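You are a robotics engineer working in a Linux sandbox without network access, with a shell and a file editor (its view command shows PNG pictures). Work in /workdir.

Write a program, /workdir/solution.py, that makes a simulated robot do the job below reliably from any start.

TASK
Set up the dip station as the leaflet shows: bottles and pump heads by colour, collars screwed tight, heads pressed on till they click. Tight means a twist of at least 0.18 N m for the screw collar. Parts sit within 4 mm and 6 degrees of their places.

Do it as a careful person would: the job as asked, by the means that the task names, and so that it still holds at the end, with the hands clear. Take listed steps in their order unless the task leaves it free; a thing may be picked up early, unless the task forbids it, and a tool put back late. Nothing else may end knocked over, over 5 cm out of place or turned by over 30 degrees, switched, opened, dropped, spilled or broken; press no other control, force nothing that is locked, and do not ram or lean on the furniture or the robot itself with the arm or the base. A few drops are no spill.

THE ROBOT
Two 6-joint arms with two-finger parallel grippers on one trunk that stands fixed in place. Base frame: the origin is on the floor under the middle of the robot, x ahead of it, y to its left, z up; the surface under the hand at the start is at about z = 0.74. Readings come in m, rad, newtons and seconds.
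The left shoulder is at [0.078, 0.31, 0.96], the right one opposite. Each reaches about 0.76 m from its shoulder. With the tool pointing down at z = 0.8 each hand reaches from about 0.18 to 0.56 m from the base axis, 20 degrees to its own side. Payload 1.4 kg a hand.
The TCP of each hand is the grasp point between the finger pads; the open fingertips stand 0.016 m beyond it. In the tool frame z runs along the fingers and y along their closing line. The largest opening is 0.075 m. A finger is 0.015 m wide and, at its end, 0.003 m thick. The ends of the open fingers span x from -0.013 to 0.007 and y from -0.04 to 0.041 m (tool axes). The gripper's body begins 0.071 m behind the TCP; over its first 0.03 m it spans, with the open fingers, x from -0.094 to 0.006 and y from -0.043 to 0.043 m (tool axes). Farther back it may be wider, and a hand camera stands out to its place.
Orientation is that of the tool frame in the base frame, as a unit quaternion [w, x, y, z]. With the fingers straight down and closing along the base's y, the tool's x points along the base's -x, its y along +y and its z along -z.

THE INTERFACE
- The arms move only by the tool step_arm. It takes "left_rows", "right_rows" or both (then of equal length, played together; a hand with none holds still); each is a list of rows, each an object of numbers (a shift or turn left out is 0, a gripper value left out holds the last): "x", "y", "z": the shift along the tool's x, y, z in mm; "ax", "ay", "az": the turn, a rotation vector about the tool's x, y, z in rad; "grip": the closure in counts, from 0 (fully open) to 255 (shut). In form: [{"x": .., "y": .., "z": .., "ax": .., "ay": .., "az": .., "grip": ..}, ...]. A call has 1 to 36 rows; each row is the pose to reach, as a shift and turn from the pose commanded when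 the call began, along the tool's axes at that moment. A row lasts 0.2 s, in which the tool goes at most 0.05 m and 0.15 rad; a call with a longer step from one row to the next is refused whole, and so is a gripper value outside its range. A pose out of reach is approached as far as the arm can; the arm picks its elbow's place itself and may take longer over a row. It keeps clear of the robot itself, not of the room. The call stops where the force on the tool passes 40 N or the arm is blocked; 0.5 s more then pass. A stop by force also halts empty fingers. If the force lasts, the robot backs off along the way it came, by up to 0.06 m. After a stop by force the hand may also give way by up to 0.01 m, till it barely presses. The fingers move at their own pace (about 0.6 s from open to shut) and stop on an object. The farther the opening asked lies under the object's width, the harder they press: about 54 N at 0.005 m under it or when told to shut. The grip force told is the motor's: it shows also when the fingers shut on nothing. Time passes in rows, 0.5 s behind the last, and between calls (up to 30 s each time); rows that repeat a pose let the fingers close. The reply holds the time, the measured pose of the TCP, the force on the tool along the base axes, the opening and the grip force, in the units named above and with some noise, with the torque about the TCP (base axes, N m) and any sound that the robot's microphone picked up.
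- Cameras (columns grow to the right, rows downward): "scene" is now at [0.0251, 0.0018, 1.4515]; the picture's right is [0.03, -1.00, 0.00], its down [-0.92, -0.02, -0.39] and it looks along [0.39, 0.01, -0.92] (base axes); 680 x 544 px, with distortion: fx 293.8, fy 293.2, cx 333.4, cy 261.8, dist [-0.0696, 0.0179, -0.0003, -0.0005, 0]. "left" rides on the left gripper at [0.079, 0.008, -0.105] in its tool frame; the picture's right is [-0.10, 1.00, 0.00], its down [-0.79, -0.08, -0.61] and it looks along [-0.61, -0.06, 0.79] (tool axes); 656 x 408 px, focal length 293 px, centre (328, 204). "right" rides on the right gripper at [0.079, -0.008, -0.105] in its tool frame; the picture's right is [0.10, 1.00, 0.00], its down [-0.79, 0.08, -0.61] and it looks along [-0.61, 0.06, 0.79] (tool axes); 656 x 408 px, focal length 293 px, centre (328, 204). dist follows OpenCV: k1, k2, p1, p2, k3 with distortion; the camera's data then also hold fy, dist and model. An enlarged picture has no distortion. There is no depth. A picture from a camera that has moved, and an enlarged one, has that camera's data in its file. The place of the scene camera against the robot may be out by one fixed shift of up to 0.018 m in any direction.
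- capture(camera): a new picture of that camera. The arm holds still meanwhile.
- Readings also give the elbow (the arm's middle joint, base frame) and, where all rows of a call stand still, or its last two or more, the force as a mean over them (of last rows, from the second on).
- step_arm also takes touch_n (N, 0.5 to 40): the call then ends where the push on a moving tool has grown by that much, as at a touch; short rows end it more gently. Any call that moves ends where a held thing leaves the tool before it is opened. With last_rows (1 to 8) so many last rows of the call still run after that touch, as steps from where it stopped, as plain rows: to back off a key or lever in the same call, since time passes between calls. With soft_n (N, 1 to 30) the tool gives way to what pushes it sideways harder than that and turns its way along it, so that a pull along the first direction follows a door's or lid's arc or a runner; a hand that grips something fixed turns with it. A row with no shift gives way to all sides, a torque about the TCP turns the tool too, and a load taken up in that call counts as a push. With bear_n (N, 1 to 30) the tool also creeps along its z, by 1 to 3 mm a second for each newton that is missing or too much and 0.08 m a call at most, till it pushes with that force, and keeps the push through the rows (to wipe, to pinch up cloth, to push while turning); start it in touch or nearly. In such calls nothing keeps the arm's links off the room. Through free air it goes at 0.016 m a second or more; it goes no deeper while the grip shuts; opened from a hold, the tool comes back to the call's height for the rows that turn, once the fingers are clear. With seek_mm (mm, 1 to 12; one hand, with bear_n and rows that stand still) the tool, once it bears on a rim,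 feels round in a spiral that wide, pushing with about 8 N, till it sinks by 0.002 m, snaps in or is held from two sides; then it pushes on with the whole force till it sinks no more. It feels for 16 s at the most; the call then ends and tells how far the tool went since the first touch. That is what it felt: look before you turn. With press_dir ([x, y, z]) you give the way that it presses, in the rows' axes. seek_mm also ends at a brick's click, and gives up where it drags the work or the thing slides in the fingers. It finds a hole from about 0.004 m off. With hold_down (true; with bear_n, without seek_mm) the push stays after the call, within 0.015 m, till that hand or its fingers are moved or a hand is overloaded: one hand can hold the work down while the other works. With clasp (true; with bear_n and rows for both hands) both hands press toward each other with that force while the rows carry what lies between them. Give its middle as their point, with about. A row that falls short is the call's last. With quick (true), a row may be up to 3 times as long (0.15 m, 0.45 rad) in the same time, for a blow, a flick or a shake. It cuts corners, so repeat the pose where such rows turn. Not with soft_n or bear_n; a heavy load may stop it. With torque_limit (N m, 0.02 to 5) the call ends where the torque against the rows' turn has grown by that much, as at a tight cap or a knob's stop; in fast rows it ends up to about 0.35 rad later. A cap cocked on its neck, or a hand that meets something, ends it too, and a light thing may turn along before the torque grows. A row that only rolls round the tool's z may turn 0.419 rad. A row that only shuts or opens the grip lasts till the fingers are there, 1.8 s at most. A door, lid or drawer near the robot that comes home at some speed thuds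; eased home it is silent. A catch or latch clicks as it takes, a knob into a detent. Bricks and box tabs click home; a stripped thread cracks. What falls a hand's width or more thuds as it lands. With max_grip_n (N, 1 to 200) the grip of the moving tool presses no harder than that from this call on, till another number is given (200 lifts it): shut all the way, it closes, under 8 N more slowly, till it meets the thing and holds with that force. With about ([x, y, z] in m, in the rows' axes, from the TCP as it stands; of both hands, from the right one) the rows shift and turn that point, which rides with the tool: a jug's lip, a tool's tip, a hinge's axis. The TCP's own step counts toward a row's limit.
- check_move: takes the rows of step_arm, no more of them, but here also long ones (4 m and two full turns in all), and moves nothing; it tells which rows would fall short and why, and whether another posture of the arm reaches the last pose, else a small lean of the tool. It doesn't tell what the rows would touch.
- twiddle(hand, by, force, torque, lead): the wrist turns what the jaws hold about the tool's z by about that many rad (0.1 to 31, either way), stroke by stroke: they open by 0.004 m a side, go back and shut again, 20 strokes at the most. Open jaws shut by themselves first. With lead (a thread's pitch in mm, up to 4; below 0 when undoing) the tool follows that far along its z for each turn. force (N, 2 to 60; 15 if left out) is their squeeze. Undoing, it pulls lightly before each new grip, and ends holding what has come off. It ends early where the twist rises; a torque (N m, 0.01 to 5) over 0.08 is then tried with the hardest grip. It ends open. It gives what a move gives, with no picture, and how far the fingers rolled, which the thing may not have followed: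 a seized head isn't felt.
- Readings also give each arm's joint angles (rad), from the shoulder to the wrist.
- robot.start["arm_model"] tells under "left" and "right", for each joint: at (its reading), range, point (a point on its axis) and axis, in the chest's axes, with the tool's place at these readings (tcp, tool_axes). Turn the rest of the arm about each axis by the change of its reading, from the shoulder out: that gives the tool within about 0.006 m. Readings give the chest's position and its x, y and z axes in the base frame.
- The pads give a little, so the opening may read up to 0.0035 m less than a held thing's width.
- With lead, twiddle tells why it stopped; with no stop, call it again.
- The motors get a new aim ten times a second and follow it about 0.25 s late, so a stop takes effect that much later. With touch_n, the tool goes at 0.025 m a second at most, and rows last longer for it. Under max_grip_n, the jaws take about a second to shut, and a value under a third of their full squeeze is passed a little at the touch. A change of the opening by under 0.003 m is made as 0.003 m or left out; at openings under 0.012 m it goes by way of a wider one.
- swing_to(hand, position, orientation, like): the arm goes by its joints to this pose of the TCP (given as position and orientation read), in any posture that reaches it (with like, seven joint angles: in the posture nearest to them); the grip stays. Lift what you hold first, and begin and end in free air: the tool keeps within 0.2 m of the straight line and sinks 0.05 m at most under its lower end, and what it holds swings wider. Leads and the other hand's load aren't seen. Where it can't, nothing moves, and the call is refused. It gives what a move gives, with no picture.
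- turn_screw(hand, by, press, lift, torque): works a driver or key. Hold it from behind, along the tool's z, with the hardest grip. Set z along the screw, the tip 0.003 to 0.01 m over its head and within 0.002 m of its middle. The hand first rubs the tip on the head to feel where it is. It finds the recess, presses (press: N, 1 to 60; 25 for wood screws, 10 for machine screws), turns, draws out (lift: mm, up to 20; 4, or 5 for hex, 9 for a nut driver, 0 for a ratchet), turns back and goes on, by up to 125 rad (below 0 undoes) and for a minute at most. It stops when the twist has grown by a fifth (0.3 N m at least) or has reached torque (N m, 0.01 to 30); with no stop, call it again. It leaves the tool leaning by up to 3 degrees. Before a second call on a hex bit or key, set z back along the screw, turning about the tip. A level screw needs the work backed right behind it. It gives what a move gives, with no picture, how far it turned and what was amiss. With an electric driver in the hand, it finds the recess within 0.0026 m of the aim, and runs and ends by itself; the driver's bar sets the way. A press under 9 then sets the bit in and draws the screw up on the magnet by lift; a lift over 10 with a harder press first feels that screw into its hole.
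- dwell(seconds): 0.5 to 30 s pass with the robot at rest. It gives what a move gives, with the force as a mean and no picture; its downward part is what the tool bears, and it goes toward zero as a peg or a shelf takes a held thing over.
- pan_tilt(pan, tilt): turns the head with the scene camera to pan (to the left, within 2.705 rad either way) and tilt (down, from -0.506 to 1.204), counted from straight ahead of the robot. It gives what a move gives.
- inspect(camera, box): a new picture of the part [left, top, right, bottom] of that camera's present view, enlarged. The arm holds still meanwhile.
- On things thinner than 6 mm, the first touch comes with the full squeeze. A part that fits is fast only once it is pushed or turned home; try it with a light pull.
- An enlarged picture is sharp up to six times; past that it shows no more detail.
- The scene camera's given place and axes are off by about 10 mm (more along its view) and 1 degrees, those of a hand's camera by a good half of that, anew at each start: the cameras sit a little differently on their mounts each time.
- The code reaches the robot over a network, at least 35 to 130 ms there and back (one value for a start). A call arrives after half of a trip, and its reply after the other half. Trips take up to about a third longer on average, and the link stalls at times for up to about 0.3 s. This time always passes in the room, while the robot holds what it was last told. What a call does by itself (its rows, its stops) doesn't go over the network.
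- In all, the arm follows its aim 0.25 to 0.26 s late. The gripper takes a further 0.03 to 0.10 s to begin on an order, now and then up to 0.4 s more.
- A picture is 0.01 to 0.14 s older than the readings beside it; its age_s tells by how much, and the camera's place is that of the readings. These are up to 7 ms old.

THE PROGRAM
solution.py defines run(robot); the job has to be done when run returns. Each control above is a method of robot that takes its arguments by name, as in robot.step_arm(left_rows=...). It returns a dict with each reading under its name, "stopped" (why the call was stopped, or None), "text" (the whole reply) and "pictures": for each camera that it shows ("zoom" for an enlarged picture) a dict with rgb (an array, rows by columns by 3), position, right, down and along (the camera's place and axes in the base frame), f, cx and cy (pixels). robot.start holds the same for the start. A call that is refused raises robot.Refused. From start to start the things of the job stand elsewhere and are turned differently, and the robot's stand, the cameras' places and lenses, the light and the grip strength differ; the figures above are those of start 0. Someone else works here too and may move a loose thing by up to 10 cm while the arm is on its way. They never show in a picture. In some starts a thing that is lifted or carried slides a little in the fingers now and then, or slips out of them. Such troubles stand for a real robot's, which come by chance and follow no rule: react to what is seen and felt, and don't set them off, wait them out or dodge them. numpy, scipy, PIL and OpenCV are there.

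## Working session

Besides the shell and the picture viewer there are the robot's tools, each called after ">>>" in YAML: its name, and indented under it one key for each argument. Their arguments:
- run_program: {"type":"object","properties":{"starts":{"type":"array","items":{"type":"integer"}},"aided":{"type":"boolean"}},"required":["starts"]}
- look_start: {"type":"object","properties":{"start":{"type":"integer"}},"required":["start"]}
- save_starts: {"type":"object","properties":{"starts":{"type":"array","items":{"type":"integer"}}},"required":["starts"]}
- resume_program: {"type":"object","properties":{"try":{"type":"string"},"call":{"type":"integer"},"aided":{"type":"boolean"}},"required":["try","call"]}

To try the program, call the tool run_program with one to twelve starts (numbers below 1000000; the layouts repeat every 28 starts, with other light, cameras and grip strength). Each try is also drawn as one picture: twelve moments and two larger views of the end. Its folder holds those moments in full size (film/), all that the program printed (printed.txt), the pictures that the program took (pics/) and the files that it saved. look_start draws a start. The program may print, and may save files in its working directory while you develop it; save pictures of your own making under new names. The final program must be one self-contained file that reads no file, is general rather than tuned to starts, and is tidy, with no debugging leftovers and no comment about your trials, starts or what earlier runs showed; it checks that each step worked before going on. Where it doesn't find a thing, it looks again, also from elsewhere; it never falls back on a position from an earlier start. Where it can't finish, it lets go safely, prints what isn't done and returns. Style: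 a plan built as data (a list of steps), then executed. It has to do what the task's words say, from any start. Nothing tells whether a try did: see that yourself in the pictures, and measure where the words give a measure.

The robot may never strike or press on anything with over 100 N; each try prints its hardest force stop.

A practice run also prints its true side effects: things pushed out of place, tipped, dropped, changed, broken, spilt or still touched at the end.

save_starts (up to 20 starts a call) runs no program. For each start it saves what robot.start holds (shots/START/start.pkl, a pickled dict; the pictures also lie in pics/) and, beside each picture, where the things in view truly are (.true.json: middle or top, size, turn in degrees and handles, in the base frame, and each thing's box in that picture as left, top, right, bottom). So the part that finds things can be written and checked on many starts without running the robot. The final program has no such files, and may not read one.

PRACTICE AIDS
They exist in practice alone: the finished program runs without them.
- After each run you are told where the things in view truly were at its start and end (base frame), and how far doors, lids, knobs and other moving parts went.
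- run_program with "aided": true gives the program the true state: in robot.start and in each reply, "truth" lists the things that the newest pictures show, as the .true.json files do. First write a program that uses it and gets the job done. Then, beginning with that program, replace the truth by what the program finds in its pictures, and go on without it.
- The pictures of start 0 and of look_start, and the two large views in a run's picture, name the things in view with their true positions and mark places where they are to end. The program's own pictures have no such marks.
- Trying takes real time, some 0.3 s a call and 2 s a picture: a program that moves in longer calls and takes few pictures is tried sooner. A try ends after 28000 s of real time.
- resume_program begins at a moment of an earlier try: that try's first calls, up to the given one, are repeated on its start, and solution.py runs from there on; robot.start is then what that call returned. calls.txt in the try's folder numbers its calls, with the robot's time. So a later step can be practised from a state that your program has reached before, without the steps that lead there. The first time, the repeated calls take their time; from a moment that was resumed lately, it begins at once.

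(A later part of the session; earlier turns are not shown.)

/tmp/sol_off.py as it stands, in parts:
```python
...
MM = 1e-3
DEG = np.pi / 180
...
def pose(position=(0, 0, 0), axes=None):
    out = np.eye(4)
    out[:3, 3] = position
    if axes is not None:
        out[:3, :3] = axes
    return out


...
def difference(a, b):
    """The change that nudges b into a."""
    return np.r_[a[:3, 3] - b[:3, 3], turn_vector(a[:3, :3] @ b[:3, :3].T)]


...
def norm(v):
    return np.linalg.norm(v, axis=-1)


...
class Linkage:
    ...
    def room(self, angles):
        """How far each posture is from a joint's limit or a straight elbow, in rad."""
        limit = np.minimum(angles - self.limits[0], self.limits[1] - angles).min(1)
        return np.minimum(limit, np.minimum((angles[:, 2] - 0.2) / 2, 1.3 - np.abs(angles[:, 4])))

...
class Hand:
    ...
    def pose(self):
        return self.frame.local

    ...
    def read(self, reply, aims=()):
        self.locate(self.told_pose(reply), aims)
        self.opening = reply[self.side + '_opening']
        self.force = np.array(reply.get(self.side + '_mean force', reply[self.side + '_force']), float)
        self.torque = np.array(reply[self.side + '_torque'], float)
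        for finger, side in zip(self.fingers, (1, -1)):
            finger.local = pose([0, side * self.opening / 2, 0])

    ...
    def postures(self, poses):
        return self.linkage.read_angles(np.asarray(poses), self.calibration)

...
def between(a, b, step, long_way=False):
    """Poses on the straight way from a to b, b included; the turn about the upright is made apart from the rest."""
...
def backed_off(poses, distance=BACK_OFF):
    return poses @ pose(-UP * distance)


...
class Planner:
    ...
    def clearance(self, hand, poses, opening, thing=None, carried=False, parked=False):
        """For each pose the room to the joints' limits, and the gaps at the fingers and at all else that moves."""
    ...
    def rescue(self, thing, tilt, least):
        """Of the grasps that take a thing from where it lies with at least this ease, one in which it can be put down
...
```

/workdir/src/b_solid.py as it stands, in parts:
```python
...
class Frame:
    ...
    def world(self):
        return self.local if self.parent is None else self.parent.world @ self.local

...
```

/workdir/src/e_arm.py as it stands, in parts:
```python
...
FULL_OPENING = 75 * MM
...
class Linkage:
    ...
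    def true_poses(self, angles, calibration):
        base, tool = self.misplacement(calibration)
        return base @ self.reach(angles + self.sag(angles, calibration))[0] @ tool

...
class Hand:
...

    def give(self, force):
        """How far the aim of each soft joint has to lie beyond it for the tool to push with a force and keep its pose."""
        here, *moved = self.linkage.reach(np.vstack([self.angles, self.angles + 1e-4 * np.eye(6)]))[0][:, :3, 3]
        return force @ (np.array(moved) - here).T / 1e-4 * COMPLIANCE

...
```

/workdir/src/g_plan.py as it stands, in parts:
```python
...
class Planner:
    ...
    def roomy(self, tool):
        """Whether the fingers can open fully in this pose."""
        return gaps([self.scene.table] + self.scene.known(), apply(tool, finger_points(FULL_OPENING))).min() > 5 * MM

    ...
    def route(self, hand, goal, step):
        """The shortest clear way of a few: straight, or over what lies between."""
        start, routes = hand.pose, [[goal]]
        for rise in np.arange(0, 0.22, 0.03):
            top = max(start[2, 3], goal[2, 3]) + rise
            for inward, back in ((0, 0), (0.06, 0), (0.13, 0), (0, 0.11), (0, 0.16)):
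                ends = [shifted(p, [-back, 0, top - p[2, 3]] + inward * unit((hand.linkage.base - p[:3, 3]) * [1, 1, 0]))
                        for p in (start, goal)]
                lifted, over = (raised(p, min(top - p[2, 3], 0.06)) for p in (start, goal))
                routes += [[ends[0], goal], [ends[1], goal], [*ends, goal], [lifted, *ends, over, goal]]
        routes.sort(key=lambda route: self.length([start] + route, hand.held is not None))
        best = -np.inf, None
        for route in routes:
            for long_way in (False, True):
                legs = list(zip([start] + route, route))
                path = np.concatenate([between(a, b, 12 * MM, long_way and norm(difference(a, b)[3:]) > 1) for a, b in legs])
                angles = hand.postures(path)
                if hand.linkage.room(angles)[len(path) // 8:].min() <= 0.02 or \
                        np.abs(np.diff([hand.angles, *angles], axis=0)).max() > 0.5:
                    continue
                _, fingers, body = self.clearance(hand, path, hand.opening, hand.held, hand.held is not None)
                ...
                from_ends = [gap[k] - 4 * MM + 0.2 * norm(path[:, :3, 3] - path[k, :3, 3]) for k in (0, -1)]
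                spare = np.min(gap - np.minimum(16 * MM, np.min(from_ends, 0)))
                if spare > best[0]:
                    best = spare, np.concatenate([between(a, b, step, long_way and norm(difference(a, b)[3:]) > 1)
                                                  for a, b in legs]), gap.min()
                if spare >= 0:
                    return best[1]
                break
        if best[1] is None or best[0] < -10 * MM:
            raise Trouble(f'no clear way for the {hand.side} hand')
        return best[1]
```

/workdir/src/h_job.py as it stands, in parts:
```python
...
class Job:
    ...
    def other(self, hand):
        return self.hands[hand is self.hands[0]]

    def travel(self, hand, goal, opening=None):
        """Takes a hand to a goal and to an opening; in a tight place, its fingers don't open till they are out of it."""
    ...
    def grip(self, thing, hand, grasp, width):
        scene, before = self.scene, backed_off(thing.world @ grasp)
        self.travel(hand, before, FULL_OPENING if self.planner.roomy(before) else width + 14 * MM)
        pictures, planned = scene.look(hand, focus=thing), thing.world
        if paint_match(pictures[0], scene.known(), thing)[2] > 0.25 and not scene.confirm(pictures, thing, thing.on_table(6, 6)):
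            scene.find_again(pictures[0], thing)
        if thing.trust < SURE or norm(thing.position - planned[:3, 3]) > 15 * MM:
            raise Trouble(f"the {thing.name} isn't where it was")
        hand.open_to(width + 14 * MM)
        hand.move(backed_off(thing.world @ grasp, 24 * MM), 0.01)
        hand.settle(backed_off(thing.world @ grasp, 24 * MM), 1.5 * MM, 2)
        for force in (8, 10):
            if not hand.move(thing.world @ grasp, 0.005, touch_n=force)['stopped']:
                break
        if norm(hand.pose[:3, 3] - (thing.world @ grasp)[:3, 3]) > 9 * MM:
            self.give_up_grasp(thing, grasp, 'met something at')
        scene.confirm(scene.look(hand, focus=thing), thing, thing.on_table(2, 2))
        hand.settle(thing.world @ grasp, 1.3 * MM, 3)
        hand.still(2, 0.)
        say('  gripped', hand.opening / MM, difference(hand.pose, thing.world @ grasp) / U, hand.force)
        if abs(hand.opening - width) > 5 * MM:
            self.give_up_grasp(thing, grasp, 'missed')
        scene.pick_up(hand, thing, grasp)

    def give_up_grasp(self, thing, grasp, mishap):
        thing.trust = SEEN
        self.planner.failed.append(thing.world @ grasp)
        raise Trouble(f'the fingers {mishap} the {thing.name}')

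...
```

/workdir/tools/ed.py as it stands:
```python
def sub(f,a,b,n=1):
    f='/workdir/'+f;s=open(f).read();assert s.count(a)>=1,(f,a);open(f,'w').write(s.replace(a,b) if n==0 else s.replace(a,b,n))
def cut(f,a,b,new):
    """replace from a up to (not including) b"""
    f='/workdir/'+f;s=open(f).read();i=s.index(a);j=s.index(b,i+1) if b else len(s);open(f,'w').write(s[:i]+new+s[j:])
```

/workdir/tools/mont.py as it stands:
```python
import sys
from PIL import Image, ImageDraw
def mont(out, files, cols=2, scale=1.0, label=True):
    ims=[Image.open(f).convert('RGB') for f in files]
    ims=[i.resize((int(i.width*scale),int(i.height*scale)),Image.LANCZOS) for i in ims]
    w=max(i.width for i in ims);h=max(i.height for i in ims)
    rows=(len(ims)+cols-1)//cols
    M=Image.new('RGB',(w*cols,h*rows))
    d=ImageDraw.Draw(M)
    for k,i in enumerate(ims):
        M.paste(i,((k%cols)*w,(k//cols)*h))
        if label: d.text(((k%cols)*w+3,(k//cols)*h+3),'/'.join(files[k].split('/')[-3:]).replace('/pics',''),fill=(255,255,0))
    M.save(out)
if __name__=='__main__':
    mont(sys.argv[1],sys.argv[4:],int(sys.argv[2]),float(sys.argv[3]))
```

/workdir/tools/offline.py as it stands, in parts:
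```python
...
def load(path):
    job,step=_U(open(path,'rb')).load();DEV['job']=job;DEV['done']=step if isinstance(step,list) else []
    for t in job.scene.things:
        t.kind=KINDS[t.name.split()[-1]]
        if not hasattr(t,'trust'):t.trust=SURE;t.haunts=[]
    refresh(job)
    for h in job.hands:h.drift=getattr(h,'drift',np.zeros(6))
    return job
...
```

```bash
cd /workdir && sed -n '/def put_away/,/def tip_in/p' src/h_job.py; cat > /tmp/t1.py <<'E'
exec(open('tools/offline.py').read())
job=load('runs/058_start92/ck_0097.pkl');sc=job.scene;pl=job.planner
g=pl.rescue(sc.pan,0,0.15);hand=g.hand
goal=backed_off(sc.pan.world@g.pose)
print(hand.side,hand.pose[:3,3]/MM,hand.angles/DEG,hand.opening)
print(goal[:3,3]/MM,hand.postures([goal])/DEG, hand.linkage.room(hand.postures([goal])))
print(hand.linkage.limits/DEG)
print(pl.clearance(hand,goal[None],hand.opening))
o=job.other(hand);print(o.pose[:3,3]/MM)
for lw in (False,True):
  p=between(hand.pose,goal,0.02,lw);a=hand.postures(p)
  print(np.c_[a/DEG,hand.linkage.room(a)*100])
E
python /tmp/t1.py
```

```text
    def put_away(self, hand):
        """Gets rid of what a hand holds: lets go of it where it is fast, else puts it down on the handiest free place, to be
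        looked at afresh."""
        thing = hand.held
        if thing.seated:
            return self.let_go(hand, thing.world, (2, 2, 2, 3))
        self.watch(hand, thing)
        hand.move(raised(hand.pose, self.planner.way_out(thing)), 0.008)
        place = self.planner.release(hand, self.rest_tilt(thing))
        say('RELEASE', thing.name, place.pose[:3, 3] / MM, 'tilt %.0f lean %.0f' % (tilt_of(place.pose) / DEG, 180 - tilt_of(place.pose @ inverse(thing.local)) / DEG))
        self.park(self.other(hand), place.pose[:3, 3])
        self.travel(hand, raised(place.pose, place.lift) @ inverse(thing.local))
        self.put_down(hand, place)
        thing.trust = LOST

    def recover(self):
        """Empties both hands and takes them clear of the work."""
        for hand in sorted(self.hands, key=lambda hand: hand.pose[2, 3]):
            for tries_left in (2, 1, 0):
                try:
                    hand.still(2)
                    if hand.held and tries_left:
                        self.put_away(hand)
                    elif hand.held:
                        self.lower(hand, hand.held.toppled(hand.held.world), 4)
                        self.let_go(hand, hand.held.world, (5, 5, 5, 5))
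                    elif hand.opening < FULL_OPENING - 5 * MM:
                        hand.still(2, hand.opening + 10 * MM)
                        self.back_off(hand, 30 * MM)
                    break
                except Trouble as trouble:
                    print(trouble)
                    say('TROUBLE in recovery', trouble)

    # ------------------------------------------------------------ the steps

    def sink_in(self, hand, base, seat, depth):
        """Lowers the held thing straight into its seat, and feels for the way if it lands on the rim."""
        self.line_up(hand, lambda: raised(base.world @ seat, depth + 5 * MM), base)
        self.lower(hand, base.world @ seat, 5, 7)
        miss = difference(hand.held.world, base.world @ seat)
        if depth - 8 * MM < miss[2] < depth + 3 * MM and norm(miss[:2]) < 4 * MM:
            hand.still(3, bear_n=8, seek_mm=4)
            self.lower(hand, base.world @ seat, 6)

    def tip_in(self, hand, base, seat, _):Traceback (most recent call last):
  File "/tmp/t1.py", line 3, in <module>
    g=pl.rescue(sc.pan,0,0.15);hand=g.hand
                                    ^^^^^^
AttributeError: 'NoneType' object has no attribute 'hand'
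```

```bash
cd /workdir && sed -i 's/0,0.15)/0,0.03)/' /tmp/t1.py && python /tmp/t1.py
```

```text
left [ 460.4  368.3 1012.5] [23.4 15.8 69.6 80.  42.5 75.5] 0.0747
[549.9  49.4 829.3] [[ -13.8   69.3   26.1   84.7   29.4 -103.6]] [0.1]
[[-173.   -88.   -11.8  -74.2  -88.  -118. ]
 [ 148.   118.   161.2  101.8   88.   118. ]]
(array([0.1]), array([0.]), array([0.]))
[ 458.8 -371.  1006.5]
[[  21.9   14.1   72.3   75.7   40.4   70.4   45.4]
 [  20.3   12.5   74.9   71.9   38.1   65.8   52. ]
 [  18.7   11.2   77.    68.6   35.6   61.3   57.2]
 [  17.    10.2   78.8   65.8   32.9   57.1   58.8]
 [  15.3    9.5   80.2   63.4   30.2   53.1   60. ]
 [  13.6    9.    81.4   61.3   27.3   49.2   61. ]
 [  11.9    8.7   82.2   59.7   24.5   45.5   61.7]
 [  10.2    8.7   82.8   58.4   21.6   41.9   62.2]
 [   8.6    8.8   83.    57.5   18.8   38.4   62.5]
 [   6.9    9.2   83.1   56.8   16.    35.    62.5]
 [   5.3    9.8   82.8   56.5   13.3   31.7   62.3]
 [   3.8   10.6   82.4   56.4   10.7   28.4   61.9]
 [   2.3   11.5   81.6   56.6    8.1   25.1   61.2]
 [   0.9   12.6   80.7   57.     5.7   21.9   60.4]
 [  -0.5   13.9   79.6   57.7    3.5   18.7   59.4]
 [  -1.7   15.3   78.2   58.6    1.4   15.5   58.2]
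 [  -2.9   16.8   76.6   59.8   -0.6   12.3   56.9]
 [  -4.    18.4   74.9   61.1   -2.4    9.1   55.4]
 [  -5.    20.2   73.    62.6   -4.     5.9   53.7]
 [  -6.    22.    70.8   64.3   -5.5    2.8   51.8]
 [  -6.8   24.    68.5   66.2   -6.7   -0.4   49.8]
 [  -7.6   26.    66.1   68.2   -7.8   -3.6   47.7]
 [  -8.3   28.1   63.4   70.4   -8.7   -6.7   45.4]
 [  -9.    30.3   60.6   72.7   -9.5   -9.9   42.9]
 [  -9.6   32.6   57.7   75.1  -10.   -13.    40.3]
 [ -10.1   35.    54.6   77.6  -10.4  -16.    37.6]
 [ -10.5   37.4   51.3   80.2  -10.7  -19.1   34.7]
 [ -10.9   39.9   47.8   82.9  -10.8  -22.1   31.7]
 [ -11.3   42.5   44.1   85.6  -10.7  -25.    28.1]
 [ -11.6   45.1   40.2   88.5  -10.5  -27.9   23.1]
 [ -11.9   47.9   36.1   91.5  -10.1  -30.8   17.9]
 [ -12.1   50.9   31.6   94.6   -9.6  -33.6   12.5]
 [ -12.3   54.1   26.5   97.9   -9.   -36.3    6.7]
 [ -12.4   57.7   20.6  101.6   -8.3  -39.     0.2]
 [ -12.5   62.2   12.7  106.3   -7.5  -41.7   -8. ]
 [ -12.6   68.9    0.   113.2   -6.5  -44.3  -20. ]
 [ -12.7   69.6    0.   113.7   -5.5  -46.8  -20.9]
 [ -12.7   70.2    0.   114.2   -4.4  -49.3  -21.6]
 [ -12.7   70.9    0.   114.5   -3.2  -51.7  -22.3]
 [ -12.7   71.5    0.   114.8   -1.9  -54.1  -22.8]
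 [ -12.7   72.1    0.   115.    -0.6  -56.4  -23.1]
 [ -12.7   72.7    0.   115.1    0.8  -58.7  -23.4]
 [ -12.7   73.2    0.   115.2    2.3  -61.   -23.4]
 [ -12.7   73.8    0.   115.1    3.8  -63.3  -23.3]
 [ -12.6   74.3    0.   115.     5.3  -65.6  -23.1]
 [ -12.6   74.9    0.   114.7    6.9  -67.8  -22.6]
 [ -12.6   75.4    0.   114.4    8.6  -70.1  -22. ]
 [ -12.6   75.9    0.   113.9   10.2  -72.3  -21.2]
 [ -12.6   76.4    0.   113.4   11.9  -74.6  -20.2]
 [ -12.6   76.9    0.   112.7   13.5  -76.9  -19.1]
 [ -12.6   77.4    0.   111.9   15.2  -79.2  -17.7]
 [ -12.6   77.9    0.   110.9   16.9  -81.6  -16. ]
 [ -12.7   78.3    0.   109.9   18.6  -84.1  -14.2]
 [ -12.8   78.8    0.   108.7   20.3  -86.6  -12.1]
 [ -12.9   79.3    0.   107.3   21.9  -89.2  -10. ]
 [ -13.    79.8    0.   105.8   23.5  -91.8  -10. ]
 [ -13.2   80.3    0.   104.1   25.1  -94.6  -10. ]
 [ -13.3   76.2    9.7   97.5   26.6  -97.5   -1.6]
 [ -13.6   72.    19.4   90.4   28.  -100.5    6.9]
 [ -13.8   69.3   26.1   84.7   29.4 -103.6   12.7]]
[[  22.5   17.3   67.7   82.2   42.    78.1   34.1]
 [  21.5   18.7   66.1   84.3   41.4   80.7   30.5]
 [  20.5   20.    64.5   86.2   40.7   83.3   27.1]
 [  19.5   21.3   63.    88.1   39.9   85.9   23.8]
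 [  18.5   22.5   61.5   89.8   39.1   88.3   20.8]
 [  17.5   23.7   60.1   91.4   38.2   90.7   18. ]
 [  16.5   24.8   58.8   92.9   37.4   93.    15.4]
 [  15.4   25.8   57.6   94.3   36.4   95.3   13.1]
 [  14.4   26.8   56.4   95.5   35.5   97.5   10.9]
 [  13.4   27.8   55.3   96.6   34.5   99.6    8.9]
 [  12.3   28.7   54.3   97.7   33.5  101.7    7.1]
 [  11.3   29.5   53.4   98.6   32.5  103.8    5.6]
 [  10.3   30.3   52.6   99.3   31.4  105.8    4.2]
 [   9.2   31.    51.9  100.    30.4  107.8    3. ]
 [   8.2   31.7   51.3  100.6   29.4  109.8    2. ]
 [   7.2   32.3   50.7  101.    28.3  111.8    1.2]
 [   6.2   32.8   50.3  101.4   27.2  113.7    0.6]
 [   5.2   33.3   50.   101.6   26.2  115.6    0.2]
 [   4.3   33.7   49.8  101.8   25.1  117.5   -0. ]
 [   3.3   34.1   49.7  101.8   24.1  119.4   -2.5]
 [   2.3   34.4   49.6  101.7   23.1  121.3   -5.8]
 [   1.4   34.6   49.7  101.6   22.   123.2   -9.1]
 [   0.5   34.8   49.9  101.3   21.   125.1  -12.4]
 [  -0.4   35.    50.1  100.9   20.   127.1  -15.8]
 [  -1.3   35.1   50.5  100.5   19.   129.   -19.2]
 [  -2.1   35.1   50.9   99.9   18.1  130.9  -22.5]
 [  -3.    35.1   51.4   99.3   17.1  132.9  -26. ]
 [  -3.8   35.1   52.    98.6   16.2  134.9  -29.4]
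 [  -4.5   35.    52.7   97.8   15.3  136.9  -32.9]
 [  -5.3   34.9   53.4   97.    14.5  138.9  -36.4]
 [  -6.    34.8   54.1   96.1   13.7  140.9  -40. ]
 [  -6.7   34.6   55.    95.1   12.9  143.   -43.7]
 [  -7.4   34.4   55.8   94.    12.1  145.1  -47.4]
 [  -8.    34.2   56.7   92.9   11.4  147.3  -51.1]
 [  -8.7   34.    57.7   91.7   10.8  149.5  -54.9]
 [  -9.2   33.8   58.6   90.5   10.2  151.7  -58.8]
 [  -9.8   33.6   59.6   89.2    9.6  154.   -62.7]
 [ -10.3   33.4   60.5   87.9    9.1  156.2  -66.7]
 [ -10.8   33.2   61.5   86.6    8.7  158.6  -70.8]
 [ -11.2   33.    62.5   85.2    8.3  161.   -74.9]
 [ -11.6   32.8   63.4   83.8    8.   163.4  -79.2]
 [ -12.    32.6   64.4   82.4    7.7  165.8  -83.4]
 [ -12.3   32.5   65.3   81.     7.5  168.3  -87.8]
 [ -12.6   32.4   66.2   79.6    7.4  170.8  -92.2]
 [ -12.9   32.3   67.    78.2    7.3  173.4  -96.6]
 [ -13.1   32.3   67.8   76.7    7.3  176.  -101.1]
 [ -13.3   32.3   68.5   75.4    7.4  178.6 -105.7]
 [ -13.5   32.4   69.2   74.     7.6  181.2 -110.4]
 [ -13.6   32.5   69.8   72.7    7.9 -176.1 -101.4]
 [ -13.7   32.7   70.3   71.4    8.2 -173.4  -96.7]
 [ -13.8   33.    70.7   70.1    8.6 -170.6  -91.9]
 [ -13.9   33.3   71.    69.     9.  -167.9  -87.1]
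 [ -13.9   33.7   71.3   67.9    9.6 -165.1  -82.2]
 [ -13.9   34.2   71.4   66.9   10.2 -162.3  -77.4]
 [ -13.9   34.7   71.3   65.9   10.8 -159.5  -72.5]
 [ -13.9   35.4   71.2   65.1   11.6 -156.7  -67.5]
 [ -13.8   36.1   70.9   64.4   12.4 -153.8  -62.6]
 [ -13.8   36.9   70.4   63.9   13.2 -151.   -57.6]
 [ -13.7   37.8   69.8   63.4   14.1 -148.1  -52.6]
 [ -13.7   38.8   69.1   63.2   15.  -145.3  -47.6]
 [ -13.6   40.    68.1   63.    16.  -142.4  -42.6]
 [ -13.5   41.2   66.9   63.1   17.  -139.5  -37.5]
 [ -13.5   42.5   65.6   63.3   18.1 -136.6  -32.5]
 [ -13.4   44.    64.    63.8   19.1 -133.7  -27.4]
 [ -13.4   45.6   62.1   64.4   20.2 -130.7  -22.3]
 [ -13.4   47.3   60.    65.3   21.3 -127.8  -17.1]
 [ -13.4   49.1   57.6   66.4   22.4 -124.8  -12. ]
 [ -13.4   51.2   54.9   67.8   23.4 -121.9   -6.8]
 [ -13.4   53.4   51.8   69.5   24.5 -118.9   -1.6]
 [ -13.4   55.8   48.2   71.5   25.5 -115.9    3.7]
 [ -13.5   58.4   44.1   73.9   26.5 -112.9    9. ]
 [ -13.6   61.5   39.3   76.8   27.5 -109.8   14.3]
 [ -13.7   65.    33.5   80.3   28.5 -106.7   19.2]
 [ -13.8   69.3   26.1   84.7   29.4 -103.6   12.7]]
```

View /workdir/runs/058_start92/ov_0093_r.jpg

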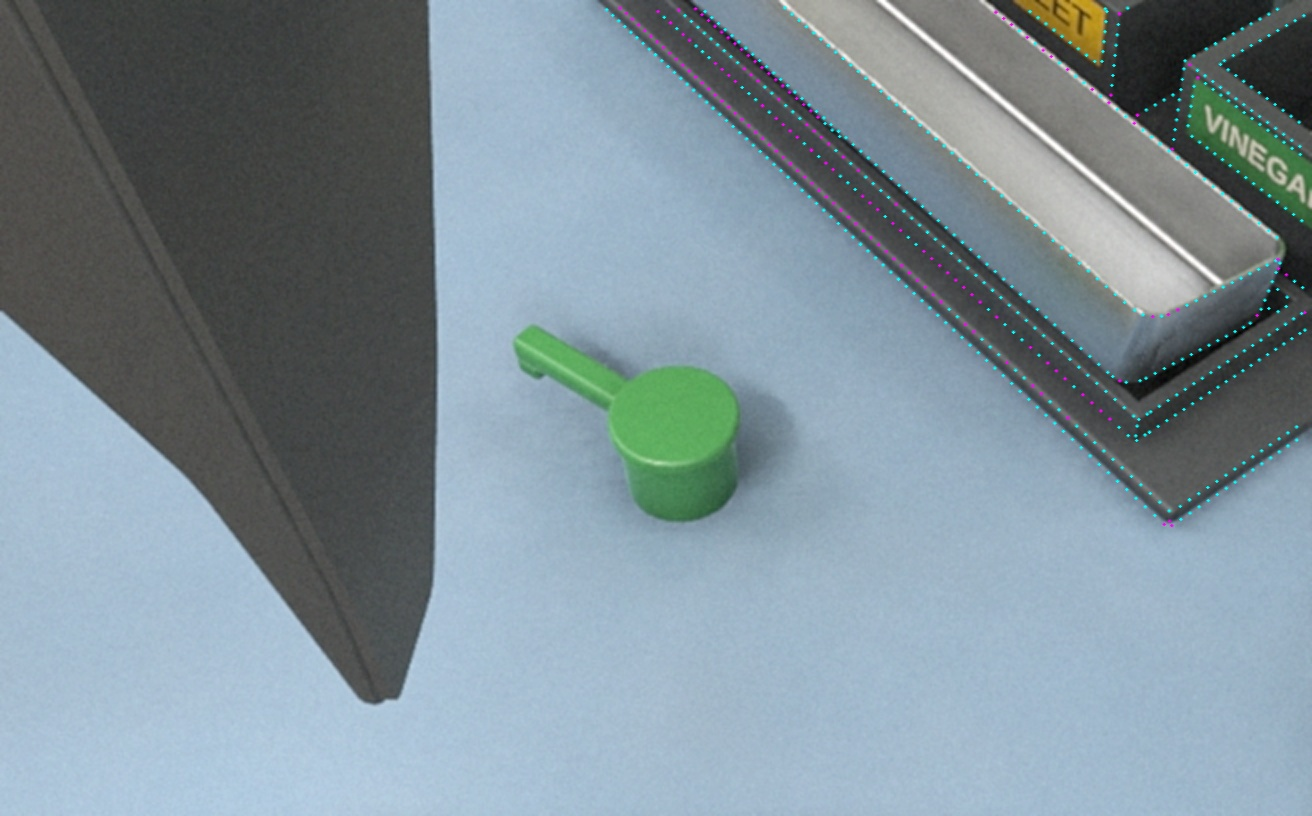

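```bash
cd /workdir && cat tools/ed.py && cat > /tmp/e.py <<'E'
exec(open('tools/ed.py').read())
cut('src/g_plan.py','        best = -np.inf, None\n        for route in routes:','        if best[1] is None or','''        best, manners = (-np.inf, None), (between, the_long_way, hand.by_joints)
        for route in routes:
            for manner in manners:
                way = lambda step: np.concatenate([manner(a, b, step) for a, b in zip([start] + route, route)])
                path = way(12 * MM)
                angles = hand.postures(path)
                if hand.linkage.room(angles)[len(path) // 8:].min() <= 0.02 or \\
                        np.abs(np.diff([hand.angles, *angles], axis=0)).max() > 0.5:
                    continue
                _, fingers, body = self.clearance(hand, path, hand.opening, hand.held, hand.held is not None)
                gap = np.minimum(fingers, body - 8 * MM)
                from_ends = [gap[k] - 4 * MM + 0.2 * norm(path[:, :3, 3] - path[k, :3, 3]) for k in (0, -1)]
                spare = np.min(gap - np.minimum(16 * MM, np.min(from_ends, 0)))
                if spare > best[0]:
                    best = spare, way(step)
                if spare >= 0:
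                    return best[1]
                break
''')
E
grep -n "def cut" -A8 tools/ed.py; grep -n "long_way" src/*
```

```text
def sub(f,a,b,n=1):
    f='/workdir/'+f;s=open(f).read();assert s.count(a)>=1,(f,a);open(f,'w').write(s.replace(a,b) if n==0 else s.replace(a,b,n))
def cut(f,a,b,new):
    """replace from a up to (not including) b"""
    f='/workdir/'+f;s=open(f).read();i=s.index(a);j=s.index(b,i+1) if b else len(s);open(f,'w').write(s[:i]+new+s[j:])
3:def cut(f,a,b,new):
4-    """replace from a up to (not including) b"""
5-    f='/workdir/'+f;s=open(f).read();i=s.index(a);j=s.index(b,i+1) if b else len(s);open(f,'w').write(s[:i]+new+s[j:])
src/e_arm.py:310:def between(a, b, step, long_way=False):
src/e_arm.py:314:    spin -= long_way * np.sign(spin) * 2 * np.pi
src/g_plan.py:267:            for long_way in (False, True):
src/g_plan.py:269:                path = np.concatenate([between(a, b, 12 * MM, long_way and norm(difference(a, b)[3:]) > 1) for a, b in legs])
src/g_plan.py:279:                    best = spare, np.concatenate([between(a, b, step, long_way and norm(difference(a, b)[3:]) > 1)
```

```bash
cd /workdir && cat > /tmp/e.py <<'E'
exec(open('tools/ed.py').read())
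cut('src/g_plan.py','        best = -np.inf, None\n        for route in routes:','        if best[1] is None or','''        best = -np.inf, None
        for leg, route in product((between, hand.by_joints), routes):
            way = lambda step: np.concatenate([leg(a, b, step) for a, b in zip([start] + route, route)])
            path = way(12 * MM)
            angles = hand.postures(path)
            if hand.linkage.room(angles)[len(path) // 8:].min() <= 0.02 or np.abs(np.diff([hand.angles, *angles], axis=0)).max() > 0.5:
                continue
            _, fingers, body = self.clearance(hand, path, hand.opening, hand.held, hand.held is not None)
            gap = np.minimum(fingers, body - 8 * MM)
            from_ends = [gap[k] - 4 * MM + 0.2 * norm(path[:, :3, 3] - path[k, :3, 3]) for k in (0, -1)]
            spare = np.min(gap - np.minimum(16 * MM, np.min(from_ends, 0)))
            if spare >= 0:
                return way(step)
            if spare > best[0]:
                best = spare, way(step)
''')
sub('src/g_plan.py','        if best[1] is None or best[0] < -10 * MM:','        if best[0] < -10 * MM:')
sub('src/g_plan.py','"""The shortest clear way of a few: straight, or over what lies between."""','"""The shortest clear way of a few: direct, or over what lies between; in straight lines, else by the joints."""')
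sub('src/e_arm.py','def between(a, b, step, long_way=False):','def between(a, b, step):')
sub('src/e_arm.py','    spin -= long_way * np.sign(spin) * 2 * np.pi\n','')
sub('src/e_arm.py','''    def give(self, force):''','''    def by_joints(self, a, b, step):
        """Poses on the way from a to b, b included, along which every joint turns evenly."""
        angles = np.linspace(*self.postures([a, b]), len(between(a, b, step)) + 1)[1:]
        return np.concatenate([self.linkage.true_poses(angles, self.calibration)[:-1], [b]])

    def give(self, force):''')
sub('src/h_job.py','''        self.travel(hand, before, FULL_OPENING if self.planner.roomy(before) else width + 14 * MM)
''','''        try:
            self.travel(hand, before, FULL_OPENING if self.planner.roomy(before) else width + 14 * MM)
        except Trouble:
            self.give_up_grasp(thing, grasp, "didn't get to")
''')
E
python /tmp/e.py; cat > /tmp/t1.py <<'E'
exec(open('tools/offline.py').read())
job=load('runs/058_start92/ck_0097.pkl');sc=job.scene;pl=job.planner
g=pl.rescue(sc.pan,0,0.03);hand=g.hand
goal=backed_off(sc.pan.world@g.pose)
hand.opening=0.064
t=time.process_time();p=pl.route(hand,goal,.03);print(time.process_time()-t)
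print(np.c_[p[:,:3,3]/MM,hand.postures(p)/DEG][::2])
print(difference(hand.by_joints(hand.pose,goal,.001)[-2],goal)/U)
E
python /tmp/t1.py; cat tools/build.py; grep -n "^ *9[5-9]\b" runs/058_start92/calls.txt | cut -c1-150
```

```text
1.66304331
[[ 458.   361.5 1011.4   22.6   16.2   69.2   80.4   42.3   71. ]
 [ 453.2  347.6 1009.9   20.9   16.8   68.6   81.2   41.6   62.3]
 [ 448.6  333.6 1009.2   19.3   17.4   68.1   82.    40.9   53.6]
 [ 444.2  319.4 1009.3   17.6   18.    67.5   82.9   40.2   44.8]
 [ 440.2  305.1 1010.1   16.    18.5   67.    83.7   39.6   36.1]
 [ 436.6  290.7 1011.4   14.3   19.1   66.5   84.5   38.9   27.4]
 [ 433.4  276.4 1013.1   12.6   19.7   65.9   85.3   38.2   18.7]
 [ 430.9  262.1 1015.    11.    20.3   65.4   86.1   37.5   10. ]
 [ 428.9  247.9 1017.1    9.3   20.9   64.8   86.9   36.9    1.2]
 [ 427.5  233.9 1019.2    7.7   21.4   64.3   87.8   36.2   -7.5]
 [ 426.6  220.  1021.1    6.    22.    63.8   88.6   35.5  -16.2]
 [ 426.3  206.5 1022.7    4.3   22.6   63.2   89.4   34.8  -24.9]
 [ 426.5  193.2 1023.8    2.7   23.2   62.7   90.2   34.1  -33.6]
 [ 427.1  180.2 1024.5    1.    23.7   62.1   91.    33.5  -42.3]
 [ 428.1  167.7 1024.6   -0.7   24.3   61.6   91.8   32.8  -51.1]
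 [ 429.2  155.6 1024.    -2.3   24.9   61.1   92.7   32.1  -59.8]
 [ 430.5  144.1 1022.7   -4.    25.5   60.5   93.5   31.4  -68.5]
 [ 431.7  133.1 1020.6   -5.6   26.1   60.    94.3   30.8  -77.2]
 [ 432.9  122.8 1017.9   -7.3   26.6   59.4   95.1   30.1  -85.9]
 [ 433.8  113.2 1014.4   -9.    27.2   58.9   95.9   29.4  -94.6]
 [ 454.5  101.   995.   -10.3   32.7   54.5   94.9   29.1  -99.6]
 [ 490.7   85.5  954.8  -11.3   43.2   46.4   92.    29.2 -100.7]
 [ 520.2   70.4  908.2  -12.3   53.6   38.3   89.1   29.3 -101.9]
 [ 542.1   56.1  856.6  -13.3   64.    30.1   86.2   29.3 -103.1]]
[-0.   0.2  0.3 -0.  -0.1 -0.1]
import sys,glob,argparse
p=argparse.ArgumentParser();p.add_argument('--final',action='store_true');p.add_argument('--resume');p.add_argument('--last',type=int,default=999);p.add_argument('--exp');p.add_argument('--out',default='/workdir/solution.py')
a=p.parse_args()
s=''.join(open(f).read() for f in sorted(glob.glob('/workdir/src/*.py')))
if a.final:
    import re
    s=''.join(l for l in s.splitlines(True) if not re.search(r'\bsay\(|\bDEV\b|\bsnap\(',l))
else:
    s+=open('/workdir/tools/hooks.py').read()+f'\nRESUME={("/workdir/"+a.resume) if a.resume else None!r}\nLAST={a.last}\n'
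    if a.exp:s+=open(a.exp).read()
compile(s,'solution.py','exec');open(a.out,'w').write(s);print(len(s.split('\n')),'lines')
95:95 213.7 s capture
96:96 215.5 s step_arm
97:97 216.4 s step_arm
98:98 218.3 s step_arm
99:99 219.2 s step_arm
```

```bash
cd /workdir && for s in 93 89; do echo == $s; grep -n -B14 -A8 "40 N\|passed its limit" runs/058_start$s/log.txt | grep -v " look \| confirm " | cut -c1-260; done
```

```text
== 93
369-[440 844s]   stroke 96 [0.06, 0.02, 0.09] [-4.   0.7 -0.1] [  0.8  -0.1 116.1]
372-[447 862s]   stroke 96 [0.02, 0.09, 0.05] [-4.1  1.8  1.4] [  0.5  -0.4 115.4]
375-[453 879s]   stroke 96 [-0.04, 0.07, 0.04] [-5.7  3.1  5. ] [  0.4   0.1 114.6]
378:[458 890s]    robot: left stopped in row 2 (left hand): the force on the tool passed its limit at 43 N (the readings are from after the stop); the commanded pose is now the measured one 
379-[458 890s] TROUBLE the left hand ran into something
380-[463 896s] STEP 11 screw a collar onto the middle bottle
381-[463 896s] HOP collar right lean 50 True [607.8   0.6 862.1] tilt 0>0
== 89
323-[378 716s]   stroke 95 [-0.02, -0.03, 0.08] [-2.1  1.1 -0.9] [  0.2   0.3 113.7]
326-[383 731s]   stroke 96 [-0.05, 0.01, 0.04] [-3.3  1.2 -0.4] [  0.3   0.1 112.9]
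329-[388 745s]   stroke 95 [-0.03, 0.0, 0.06] [-3.2  0.2  0. ] [  0.2   0.2 112.1]
332-[393 759s]   stroke 96 [-0.05, -0.1, 0.02] [-3.7  1.6  0.3] [  0.2   0.3 111.3]
335-[398 772s]    robot: left stopped in row 21 (left hand): the torque grew by the amount asked; the commanded pose is now the measured one 
336-[398 772s]   stroke 68 [0.2, -0.01, -0.18] [ 0.8 -0.1  3.2] [  0.2   0.2 110.5]
337:[399 773s]    robot: left stopped in row 1 (left hand): the force on the tool passed its limit at 40 N (the readings are from after the stop); the commanded pose is now the measured one 
338-[400 773s]     after release [(-90.0, 0), (-56.0, 0), (-52.0, 0)]
341-[421 803s]     twist [19.3 21.3 23.3 25.5 32.1 34. ] [0.05, -0.07, 0.63] [-1.7 -1.4  1.8]
342-[427 809s]     before release [(-90.0, 2), (-59.0, 2), (-77.0, 2)]
343-[427 809s]   stroke 34 [-0.02, 0.12, 0.11] [-5.1  2.1  1.3] [  0.1   0.2 110.2]
344-[429 811s]     after release [(-89.0, 0), (-57.0, 0), (-71.0, 0)]
```

```bash
cd /workdir; grep -n "by_joints\|didn't get to" src/*; sed -n 366,382p runs/058_start93/log.txt | cut -c1-240; cat > /tmp/t2.py <<'E'
import pickle,numpy as np
np.set_printoptions(precision=1,suppress=True,linewidth=220)
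for run,a,b in (('058_start93',448,463),('058_start89',393,404)):
    print(run)
    for l in pickle.load(open(f'runs/{run}/log.pkl','rb')):
        if a<=l['call']<=b: print(l['call'],l['name'],l['side'],l['args'],'p',l['pose'][:3,3]*1e3,'q',np.degrees(l['angles']),'aim-q',np.degrees(l['aim']-l['angles']),'F',l['force'],'o %.1f'%(l['opening']*1e3))
E
python /tmp/t2.py
```

```text
src/e_arm.py:216:    def by_joints(self, a, b, step):
src/g_plan.py:266:        for leg, route in product((between, hand.by_joints), routes):
src/h_job.py:111:            self.give_up_grasp(thing, grasp, "didn't get to")
[435 831s]   confirm collar True 0.87 134 w0.83 m1.00  moved [-0. -0. -0.  0.  0. -0.] err [-0.2  0.3  0.6] yaw 3.9 tilt 0
[438 836s]   look left  0.81 613 [ 0.3 -0.5 -1.  -0.   0.   0.1] ['pump'] 0.3s
[438 836s]   confirm collar True 0.87 61 w0.93 m0.99  moved [-0.  0. -0. -0. -0.  0.] err [-0.2  0.3  0.6] yaw 3.9 tilt 0
[440 844s]   stroke 96 [0.06, 0.02, 0.09] [-4.   0.7 -0.1] [  0.8  -0.1 116.1]
[443 851s]   look left  0.81 630 [ 0.2  0.4 -0.1  0.2 -0.1  0.3]  0.3s
[443 851s]   confirm collar True 0.76 53 w0.70 m0.94  moved [-0.  -0.2  0.  -0.   0.1  0. ] err [-0.5  0.1  0.8] yaw -5.0 tilt 0
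[447 862s]   stroke 96 [0.02, 0.09, 0.05] [-4.1  1.8  1.4] [  0.5  -0.4 115.4]
[450 869s]   look left  0.79 588 [ 0.5 -0.1 -0.2  0.  -0.1  0.1] ['pump'] 0.3s
[450 869s]   confirm collar True 0.85 60 w0.90 m0.99  moved [-0.   0.1 -0.  -0.   0.  -0. ] err [-0.6  0.5  0. ] yaw -1.0 tilt 0
[453 879s]   stroke 96 [-0.04, 0.07, 0.04] [-5.7  3.1  5. ] [  0.4   0.1 114.6]
[456 886s]   look left  0.78 821 [-3.8 -3.8  1.8 -0.2 -0.4 -0.5] ['pump'] 0.2s
[456 886s]   confirm collar True 0.50 22 w0.12 m0.73  moved [ 0.  -0.   0.3  0.   0.1 -0. ] err [-4.4  4.3 -0.5] yaw 4.0 tilt 3
[458 890s]    robot: left stopped in row 2 (left hand): the force on the tool passed its limit at 43 N (the readings are from after the stop); the commanded pose is now the measured one 
[458 890s] TROUBLE the left hand ran into something
[463 896s] STEP 11 screw a collar onto the middle bottle
[463 896s] HOP collar right lean 50 True [607.8   0.6 862.1] tilt 0>0
[465 908s]   look left  0.63 466 [ 0.1 -0.3 -0.4 -0.1  0.1 -0.1]  0.2s
058_start93
448 step_arm left {} p [601.4  92.7 877.6] q [-13.2  54.6  42.9  49.4  37.9  40.9] aim-q [ 0.3  0.3  0.5 -0.5  1.1  1.3] F [-0.1  0.3  0.2] o 47.5
449 step_arm left {} p [601.2  81.4 877.9] q [-30.2  57.3  37.5  54.2 -41.4 -46.1] aim-q [-0.3  1.7 -2.8  3.7 -0.8 -1.9] F [-2.6  3.  -0.5] o 47.5
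450 capture left {'camera': 'left'} p [601.2  81.4 877.9] q [-30.2  57.3  37.5  54.2 -41.4 -46.1] aim-q [-0.3  1.7 -2.8  3.7 -0.8 -1.9] F [-2.6  3.  -0.5] o 47.5
451 step_arm left {} p [599.7  81.3 875.3] q [-30.3  58.9  34.6  57.4 -41.6 -48.1] aim-q [ 0.1  0.1  0.4 -0.8  1.   0.9] F [-3.3  2.   0.7] o 47.5
452 step_arm left {} p [599.9  80.7 874.2] q [-30.3  58.9  34.9  57.  -41.4 -48.1] aim-q [ 0.1  0.1  0.2 -0.5  0.9  0.9] F [-0.8 -0.2  3.3] o 37.3
453 step_arm left {'torque_limit': 0.3} p [601.9  91.7 872.5] q [-13.1  54.4  44.8  46.7  38.6  40.3] aim-q [ 0.2 -0.   0.5  0.2  0.2  1.3] F [-5.7  3.1  5. ] o 37.3
454 step_arm left {} p [601.7  92.3 872.6] q [-13.   54.4  44.8  46.8  38.7  40.3] aim-q [ 0.2 -0.   0.5  0.1  0.1  1.3] F [-1.4  0.4 -0.2] o 47.2
455 step_arm left {} p [572.8  85.4 864.3] q [-31.2  58.2  36.2  62.8 -40.9 -44.9] aim-q [ 0.8  0.8 -1.4 -5.  -1.2 -3.2] F [-19.4  -1.3  16.7] o 46.4
456 capture left {'camera': 'left'} p [572.8  85.4 864.3] q [-31.2  58.2  36.2  62.8 -40.9 -44.9] aim-q [ 0.8  0.8 -1.4 -5.  -1.2 -3.2] F [-19.4  -1.3  16.7] o 46.4
457 step_arm left {} p [571.4  85.3 864.9] q [-30.2  59.2  33.7  65.1 -38.3 -45.6] aim-q [ 0.7  1.7 -2.  -6.7 -2.4 -1.4] F [-26.3  -4.7  26. ] o 46.1
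458 step_arm left {} p [568.5  86.8 868.3] q [-30.2  59.2  32.6  67.1 -38.2 -45.4] aim-q [-0.2  0.  -0.1  0.1  0.1  0.1] F [-2.7 -3.7  8.1] o 47.0
459 step_arm left {} p [568.1  86.8 867.8] q [-30.2  59.2  32.7  67.1 -38.2 -45.3] aim-q [-0.1  0.  -0.2  0.1  0.1 -0. ] F [-2.5 -3.1  7.8] o 47.0
460 step_arm left {} p [564.7  86.3 869.2] q [-30.5  59.1  32.4  68.3 -38.2 -45.1] aim-q [ 0.1  0.1  0.2 -1.1  0.2 -0.2] F [-2.1  0.4  2.7] o 57.1
461 step_arm left {} p [556.2  75.9 883.7] q [-31.9  55.9  35.1  68.3 -38.4 -48.5] aim-q [-0.9 -0.  -2.5  4.8 -1.2  0.5] F [ 2.3 -2.  -0.5] o 57.1
462 step_arm left {} p [554.5  77.  883.6] q [-31.9  55.5  35.8  68.2 -38.4 -48.5] aim-q [-0.9  0.4 -3.3  4.9 -1.2  0.5] F [ 2.8 -2.  -0.3] o 75.1
463 step_arm right {} p [ 460.8 -370.2 1006.6] q [-26.1  20.2  73.2  73.6 -59.9 -70.6] aim-q [ 0.2  0.8 -1.5  2.4 -0.4 -1.2] F [ 0.1  0.3 -0. ] o 74.9
058_start89
393 step_arm left {'torque_limit': 0.3} p [605.   79.5 872.4] q [-12.9  50.4  52.7  38.9  39.1  39.7] aim-q [ 0.2  0.3 -0.   0.8  0.4  0.9] F [-3.7  1.6  0.3] o 36.7
394 step_arm left {} p [604.4  79.4 872.7] q [-12.8  50.5  52.3  39.4  39.5  40. ] aim-q [ 0.1  0.1  0.3  0.2 -0.   0.6] F [-3.   0.5  0. ] o 47.9
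395 step_arm left {} p [600.4  67.5 871.8] q [-30.7  56.9  38.9  54.3 -41.3 -49. ] aim-q [-0.   0.7 -1.   1.4 -0.5 -0.6] F [-3.7  2.   0. ] o 47.9
396 capture left {'camera': 'left'} p [600.4  67.5 871.8] q [-30.7  56.9  38.9  54.3 -41.3 -49. ] aim-q [-0.   0.7 -1.   1.4 -0.5 -0.6] F [-3.7  2.   0. ] o 47.9
397 step_arm left {} p [600.7  67.9 871.1] q [-30.7  57.2  38.3  54.8 -41.4 -49.1] aim-q [ 0.   0.4 -0.4  0.8 -0.3 -0.5] F [-3.5  2.4  0.3] o 35.5
398 step_arm left {'torque_limit': 0.3} p [600.8  78.8 870. ] q [-17.7  41.6  71.   18.1  16.   13.4] aim-q [ 0.2 -0.1  0.1 -0.1  0.1  0.1] F [ 0.8 -0.1  3.2] o 35.5
399 step_arm left {} p [604.1  79.3 873.2] q [-17.7  41.4  71.   17.2  15.1  12.4] aim-q [-0.1 -0.1  0.1 -0.1 -0.1 -0.1] F [-2.2  0.6  6.6] o 41.8
400 capture right {'camera': 'right'} p [ 456.5 -368.1 1010.3] q [-27.8  16.8  75.9  71.  -62.9 -70.3] aim-q [-0.1  1.3 -1.1  1.6 -1.2 -1.2] F [-0.5  0.4 -0.5] o 74.9
401 step_arm left {} p [600.   69.  870.5] q [-30.4  56.7  39.4  54.  -40.5 -47.8] aim-q [-0.3  1.  -1.4  1.6 -1.3 -1.8] F [-0.3  0.7 -0.5] o 39.4
402 capture left {'camera': 'left'} p [600.   69.  870.5] q [-30.4  56.7  39.4  54.  -40.5 -47.8] aim-q [-0.3  1.  -1.4  1.6 -1.3 -1.8] F [-0.3  0.7 -0.5] o 39.4
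403 step_arm left {} p [600.8  69.6 870.5] q [-30.5  57.4  38.3  55.2 -41.7 -49.9] aim-q [ 0.   0.2  0.2 -1.   1.2  1. ] F [-1.1  0.8  1.5] o 39.4
404 step_arm left {} p [600.3  68.2 872.5] q [-30.5  56.8  38.9  54.7 -41.1 -49.4] aim-q [ 0.   0.8 -0.4 -0.4  0.6  0.5] F [-1.6  0.8  1.4] o 39.4
```

```bash
cd /workdir && python tools/mont.py /tmp/m.png 2 0.55 runs/058_start93/ov_0450_l.jpg runs/058_start93/ov_0456_l.jpg; grep -n "ARC" runs/058_start93/log.txt; cat > /tmp/t2.py <<'E'
import pickle,numpy as np
np.set_printoptions(precision=1,suppress=True,linewidth=220)
for run,a,b in (('058_start93',430,448),):
    for l in pickle.load(open(f'runs/{run}/log.pkl','rb')):
        if a<=l['call']<=b and l['name']=='step_arm': print(l['call'],l['side'],l['args'],'p',l['pose'][:3,3]*1e3,'q',np.degrees(l['angles']),'aim-q',np.degrees(l['aim']-l['angles']),'F',l['force'],'o %.1f'%(l['opening']*1e3))
E
python /tmp/t2.py
```

```text
363:[431 826s] ARC left 50.0 29.999999999999996 -70.0
435:[516 980s] ARC left 70.0 25.0 -45.0
503:[636 1219s] ARC left 50.0 29.999999999999996 -70.0
595:[763 1449s] ARC right 50.0 65.0 -25.0
432 left {} p [574.1  99.6 920.7] q [-21.8  39.   58.5  43.1  -4.   -5.4] aim-q [-0.4 -0.3  0.1  0.1 -0.5 -0.1] F [ 2.  -0.7 -0.1] o 51.8
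433 left {} p [569.9  61.2 907.3] q [-33.6  53.6  36.6  63.1 -42.7 -51.6] aim-q [-0.1  0.1  0.4  0.5 -1.2 -0.5] F [-2.8  2.2 -0.6] o 51.8
436 left {'touch_n': 8} p [600.   81.6 880.4] q [-30.1  59.   33.1  59.1 -41.3 -48.2] aim-q [ 0.2  0.1  1.2 -2.   0.8  1. ] F [-3.4  3.7 -0.2] o 51.8
437 left {} p [600.1  81.5 876.7] q [-30.1  58.6  34.8  57.3 -41.2 -47.7] aim-q [ 0.1 -0.4 -0.3 -0.3  0.6  0.5] F [ 0.8 -0.5  0.4] o 51.8
439 left {} p [600.   81.5 876.5] q [-30.1  58.3  35.1  57.  -41.1 -47.3] aim-q [ 0.1 -0.1 -0.6  0.1  0.5  0.2] F [-0.7  0.7 -0.2] o 37.1
440 left {'torque_limit': 0.3} p [603.5  93.3 875.5] q [-13.1  54.2  44.5  47.2  38.   41.2] aim-q [ 0.3  0.6 -0.7  1.1  1.1  1. ] F [-4.   0.7 -0.1] o 37.1
441 left {} p [603.5  92.4 875.9] q [-13.   54.2  44.5  47.1  38.5  41.5] aim-q [ 0.2  0.5 -0.7  1.2  0.6  0.8] F [-3.2  0.2  0.2] o 48.1
442 left {} p [597.   83.2 875.4] q [-30.   58.5  34.7  58.3 -40.8 -47.3] aim-q [-0.4  0.4 -0.1 -0.3 -1.3 -0.8] F [-3.4  3.   0.1] o 48.1
444 left {} p [598.9  83.5 874.3] q [-30.2  58.5  35.5  56.9 -41.7 -47.7] aim-q [-0.1  0.6 -1.1  0.1  1.2  0.6] F [ 1.1 -1.7 -0.3] o 48.1
445 left {} p [600.2  80.7 879.5] q [-30.2  58.7  34.   57.9 -41.1 -47.6] aim-q [-0.1  0.5  0.5 -0.9  0.5  0.5] F [ 0.7 -0.2  0.8] o 48.1
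446 left {} p [600.1  80.8 878.6] q [-30.2  58.7  34.2  57.7 -41.1 -47.4] aim-q [-0.1  0.5  0.3 -0.7  0.5  0.3] F [ 0.2 -1.2  4. ] o 35.6
447 left {'torque_limit': 0.3} p [601.5  92.5 877.5] q [-13.2  54.6  42.9  49.3  37.9  40.9] aim-q [ 0.3  0.3  0.5 -0.4  1.1  1.4] F [-4.1  1.8  1.4] o 35.6
448 left {} p [601.4  92.7 877.6] q [-13.2  54.6  42.9  49.4  37.9  40.9] aim-q [ 0.3  0.3  0.5 -0.5  1.1  1.3] F [-0.1  0.3  0.2] o 47.5
```

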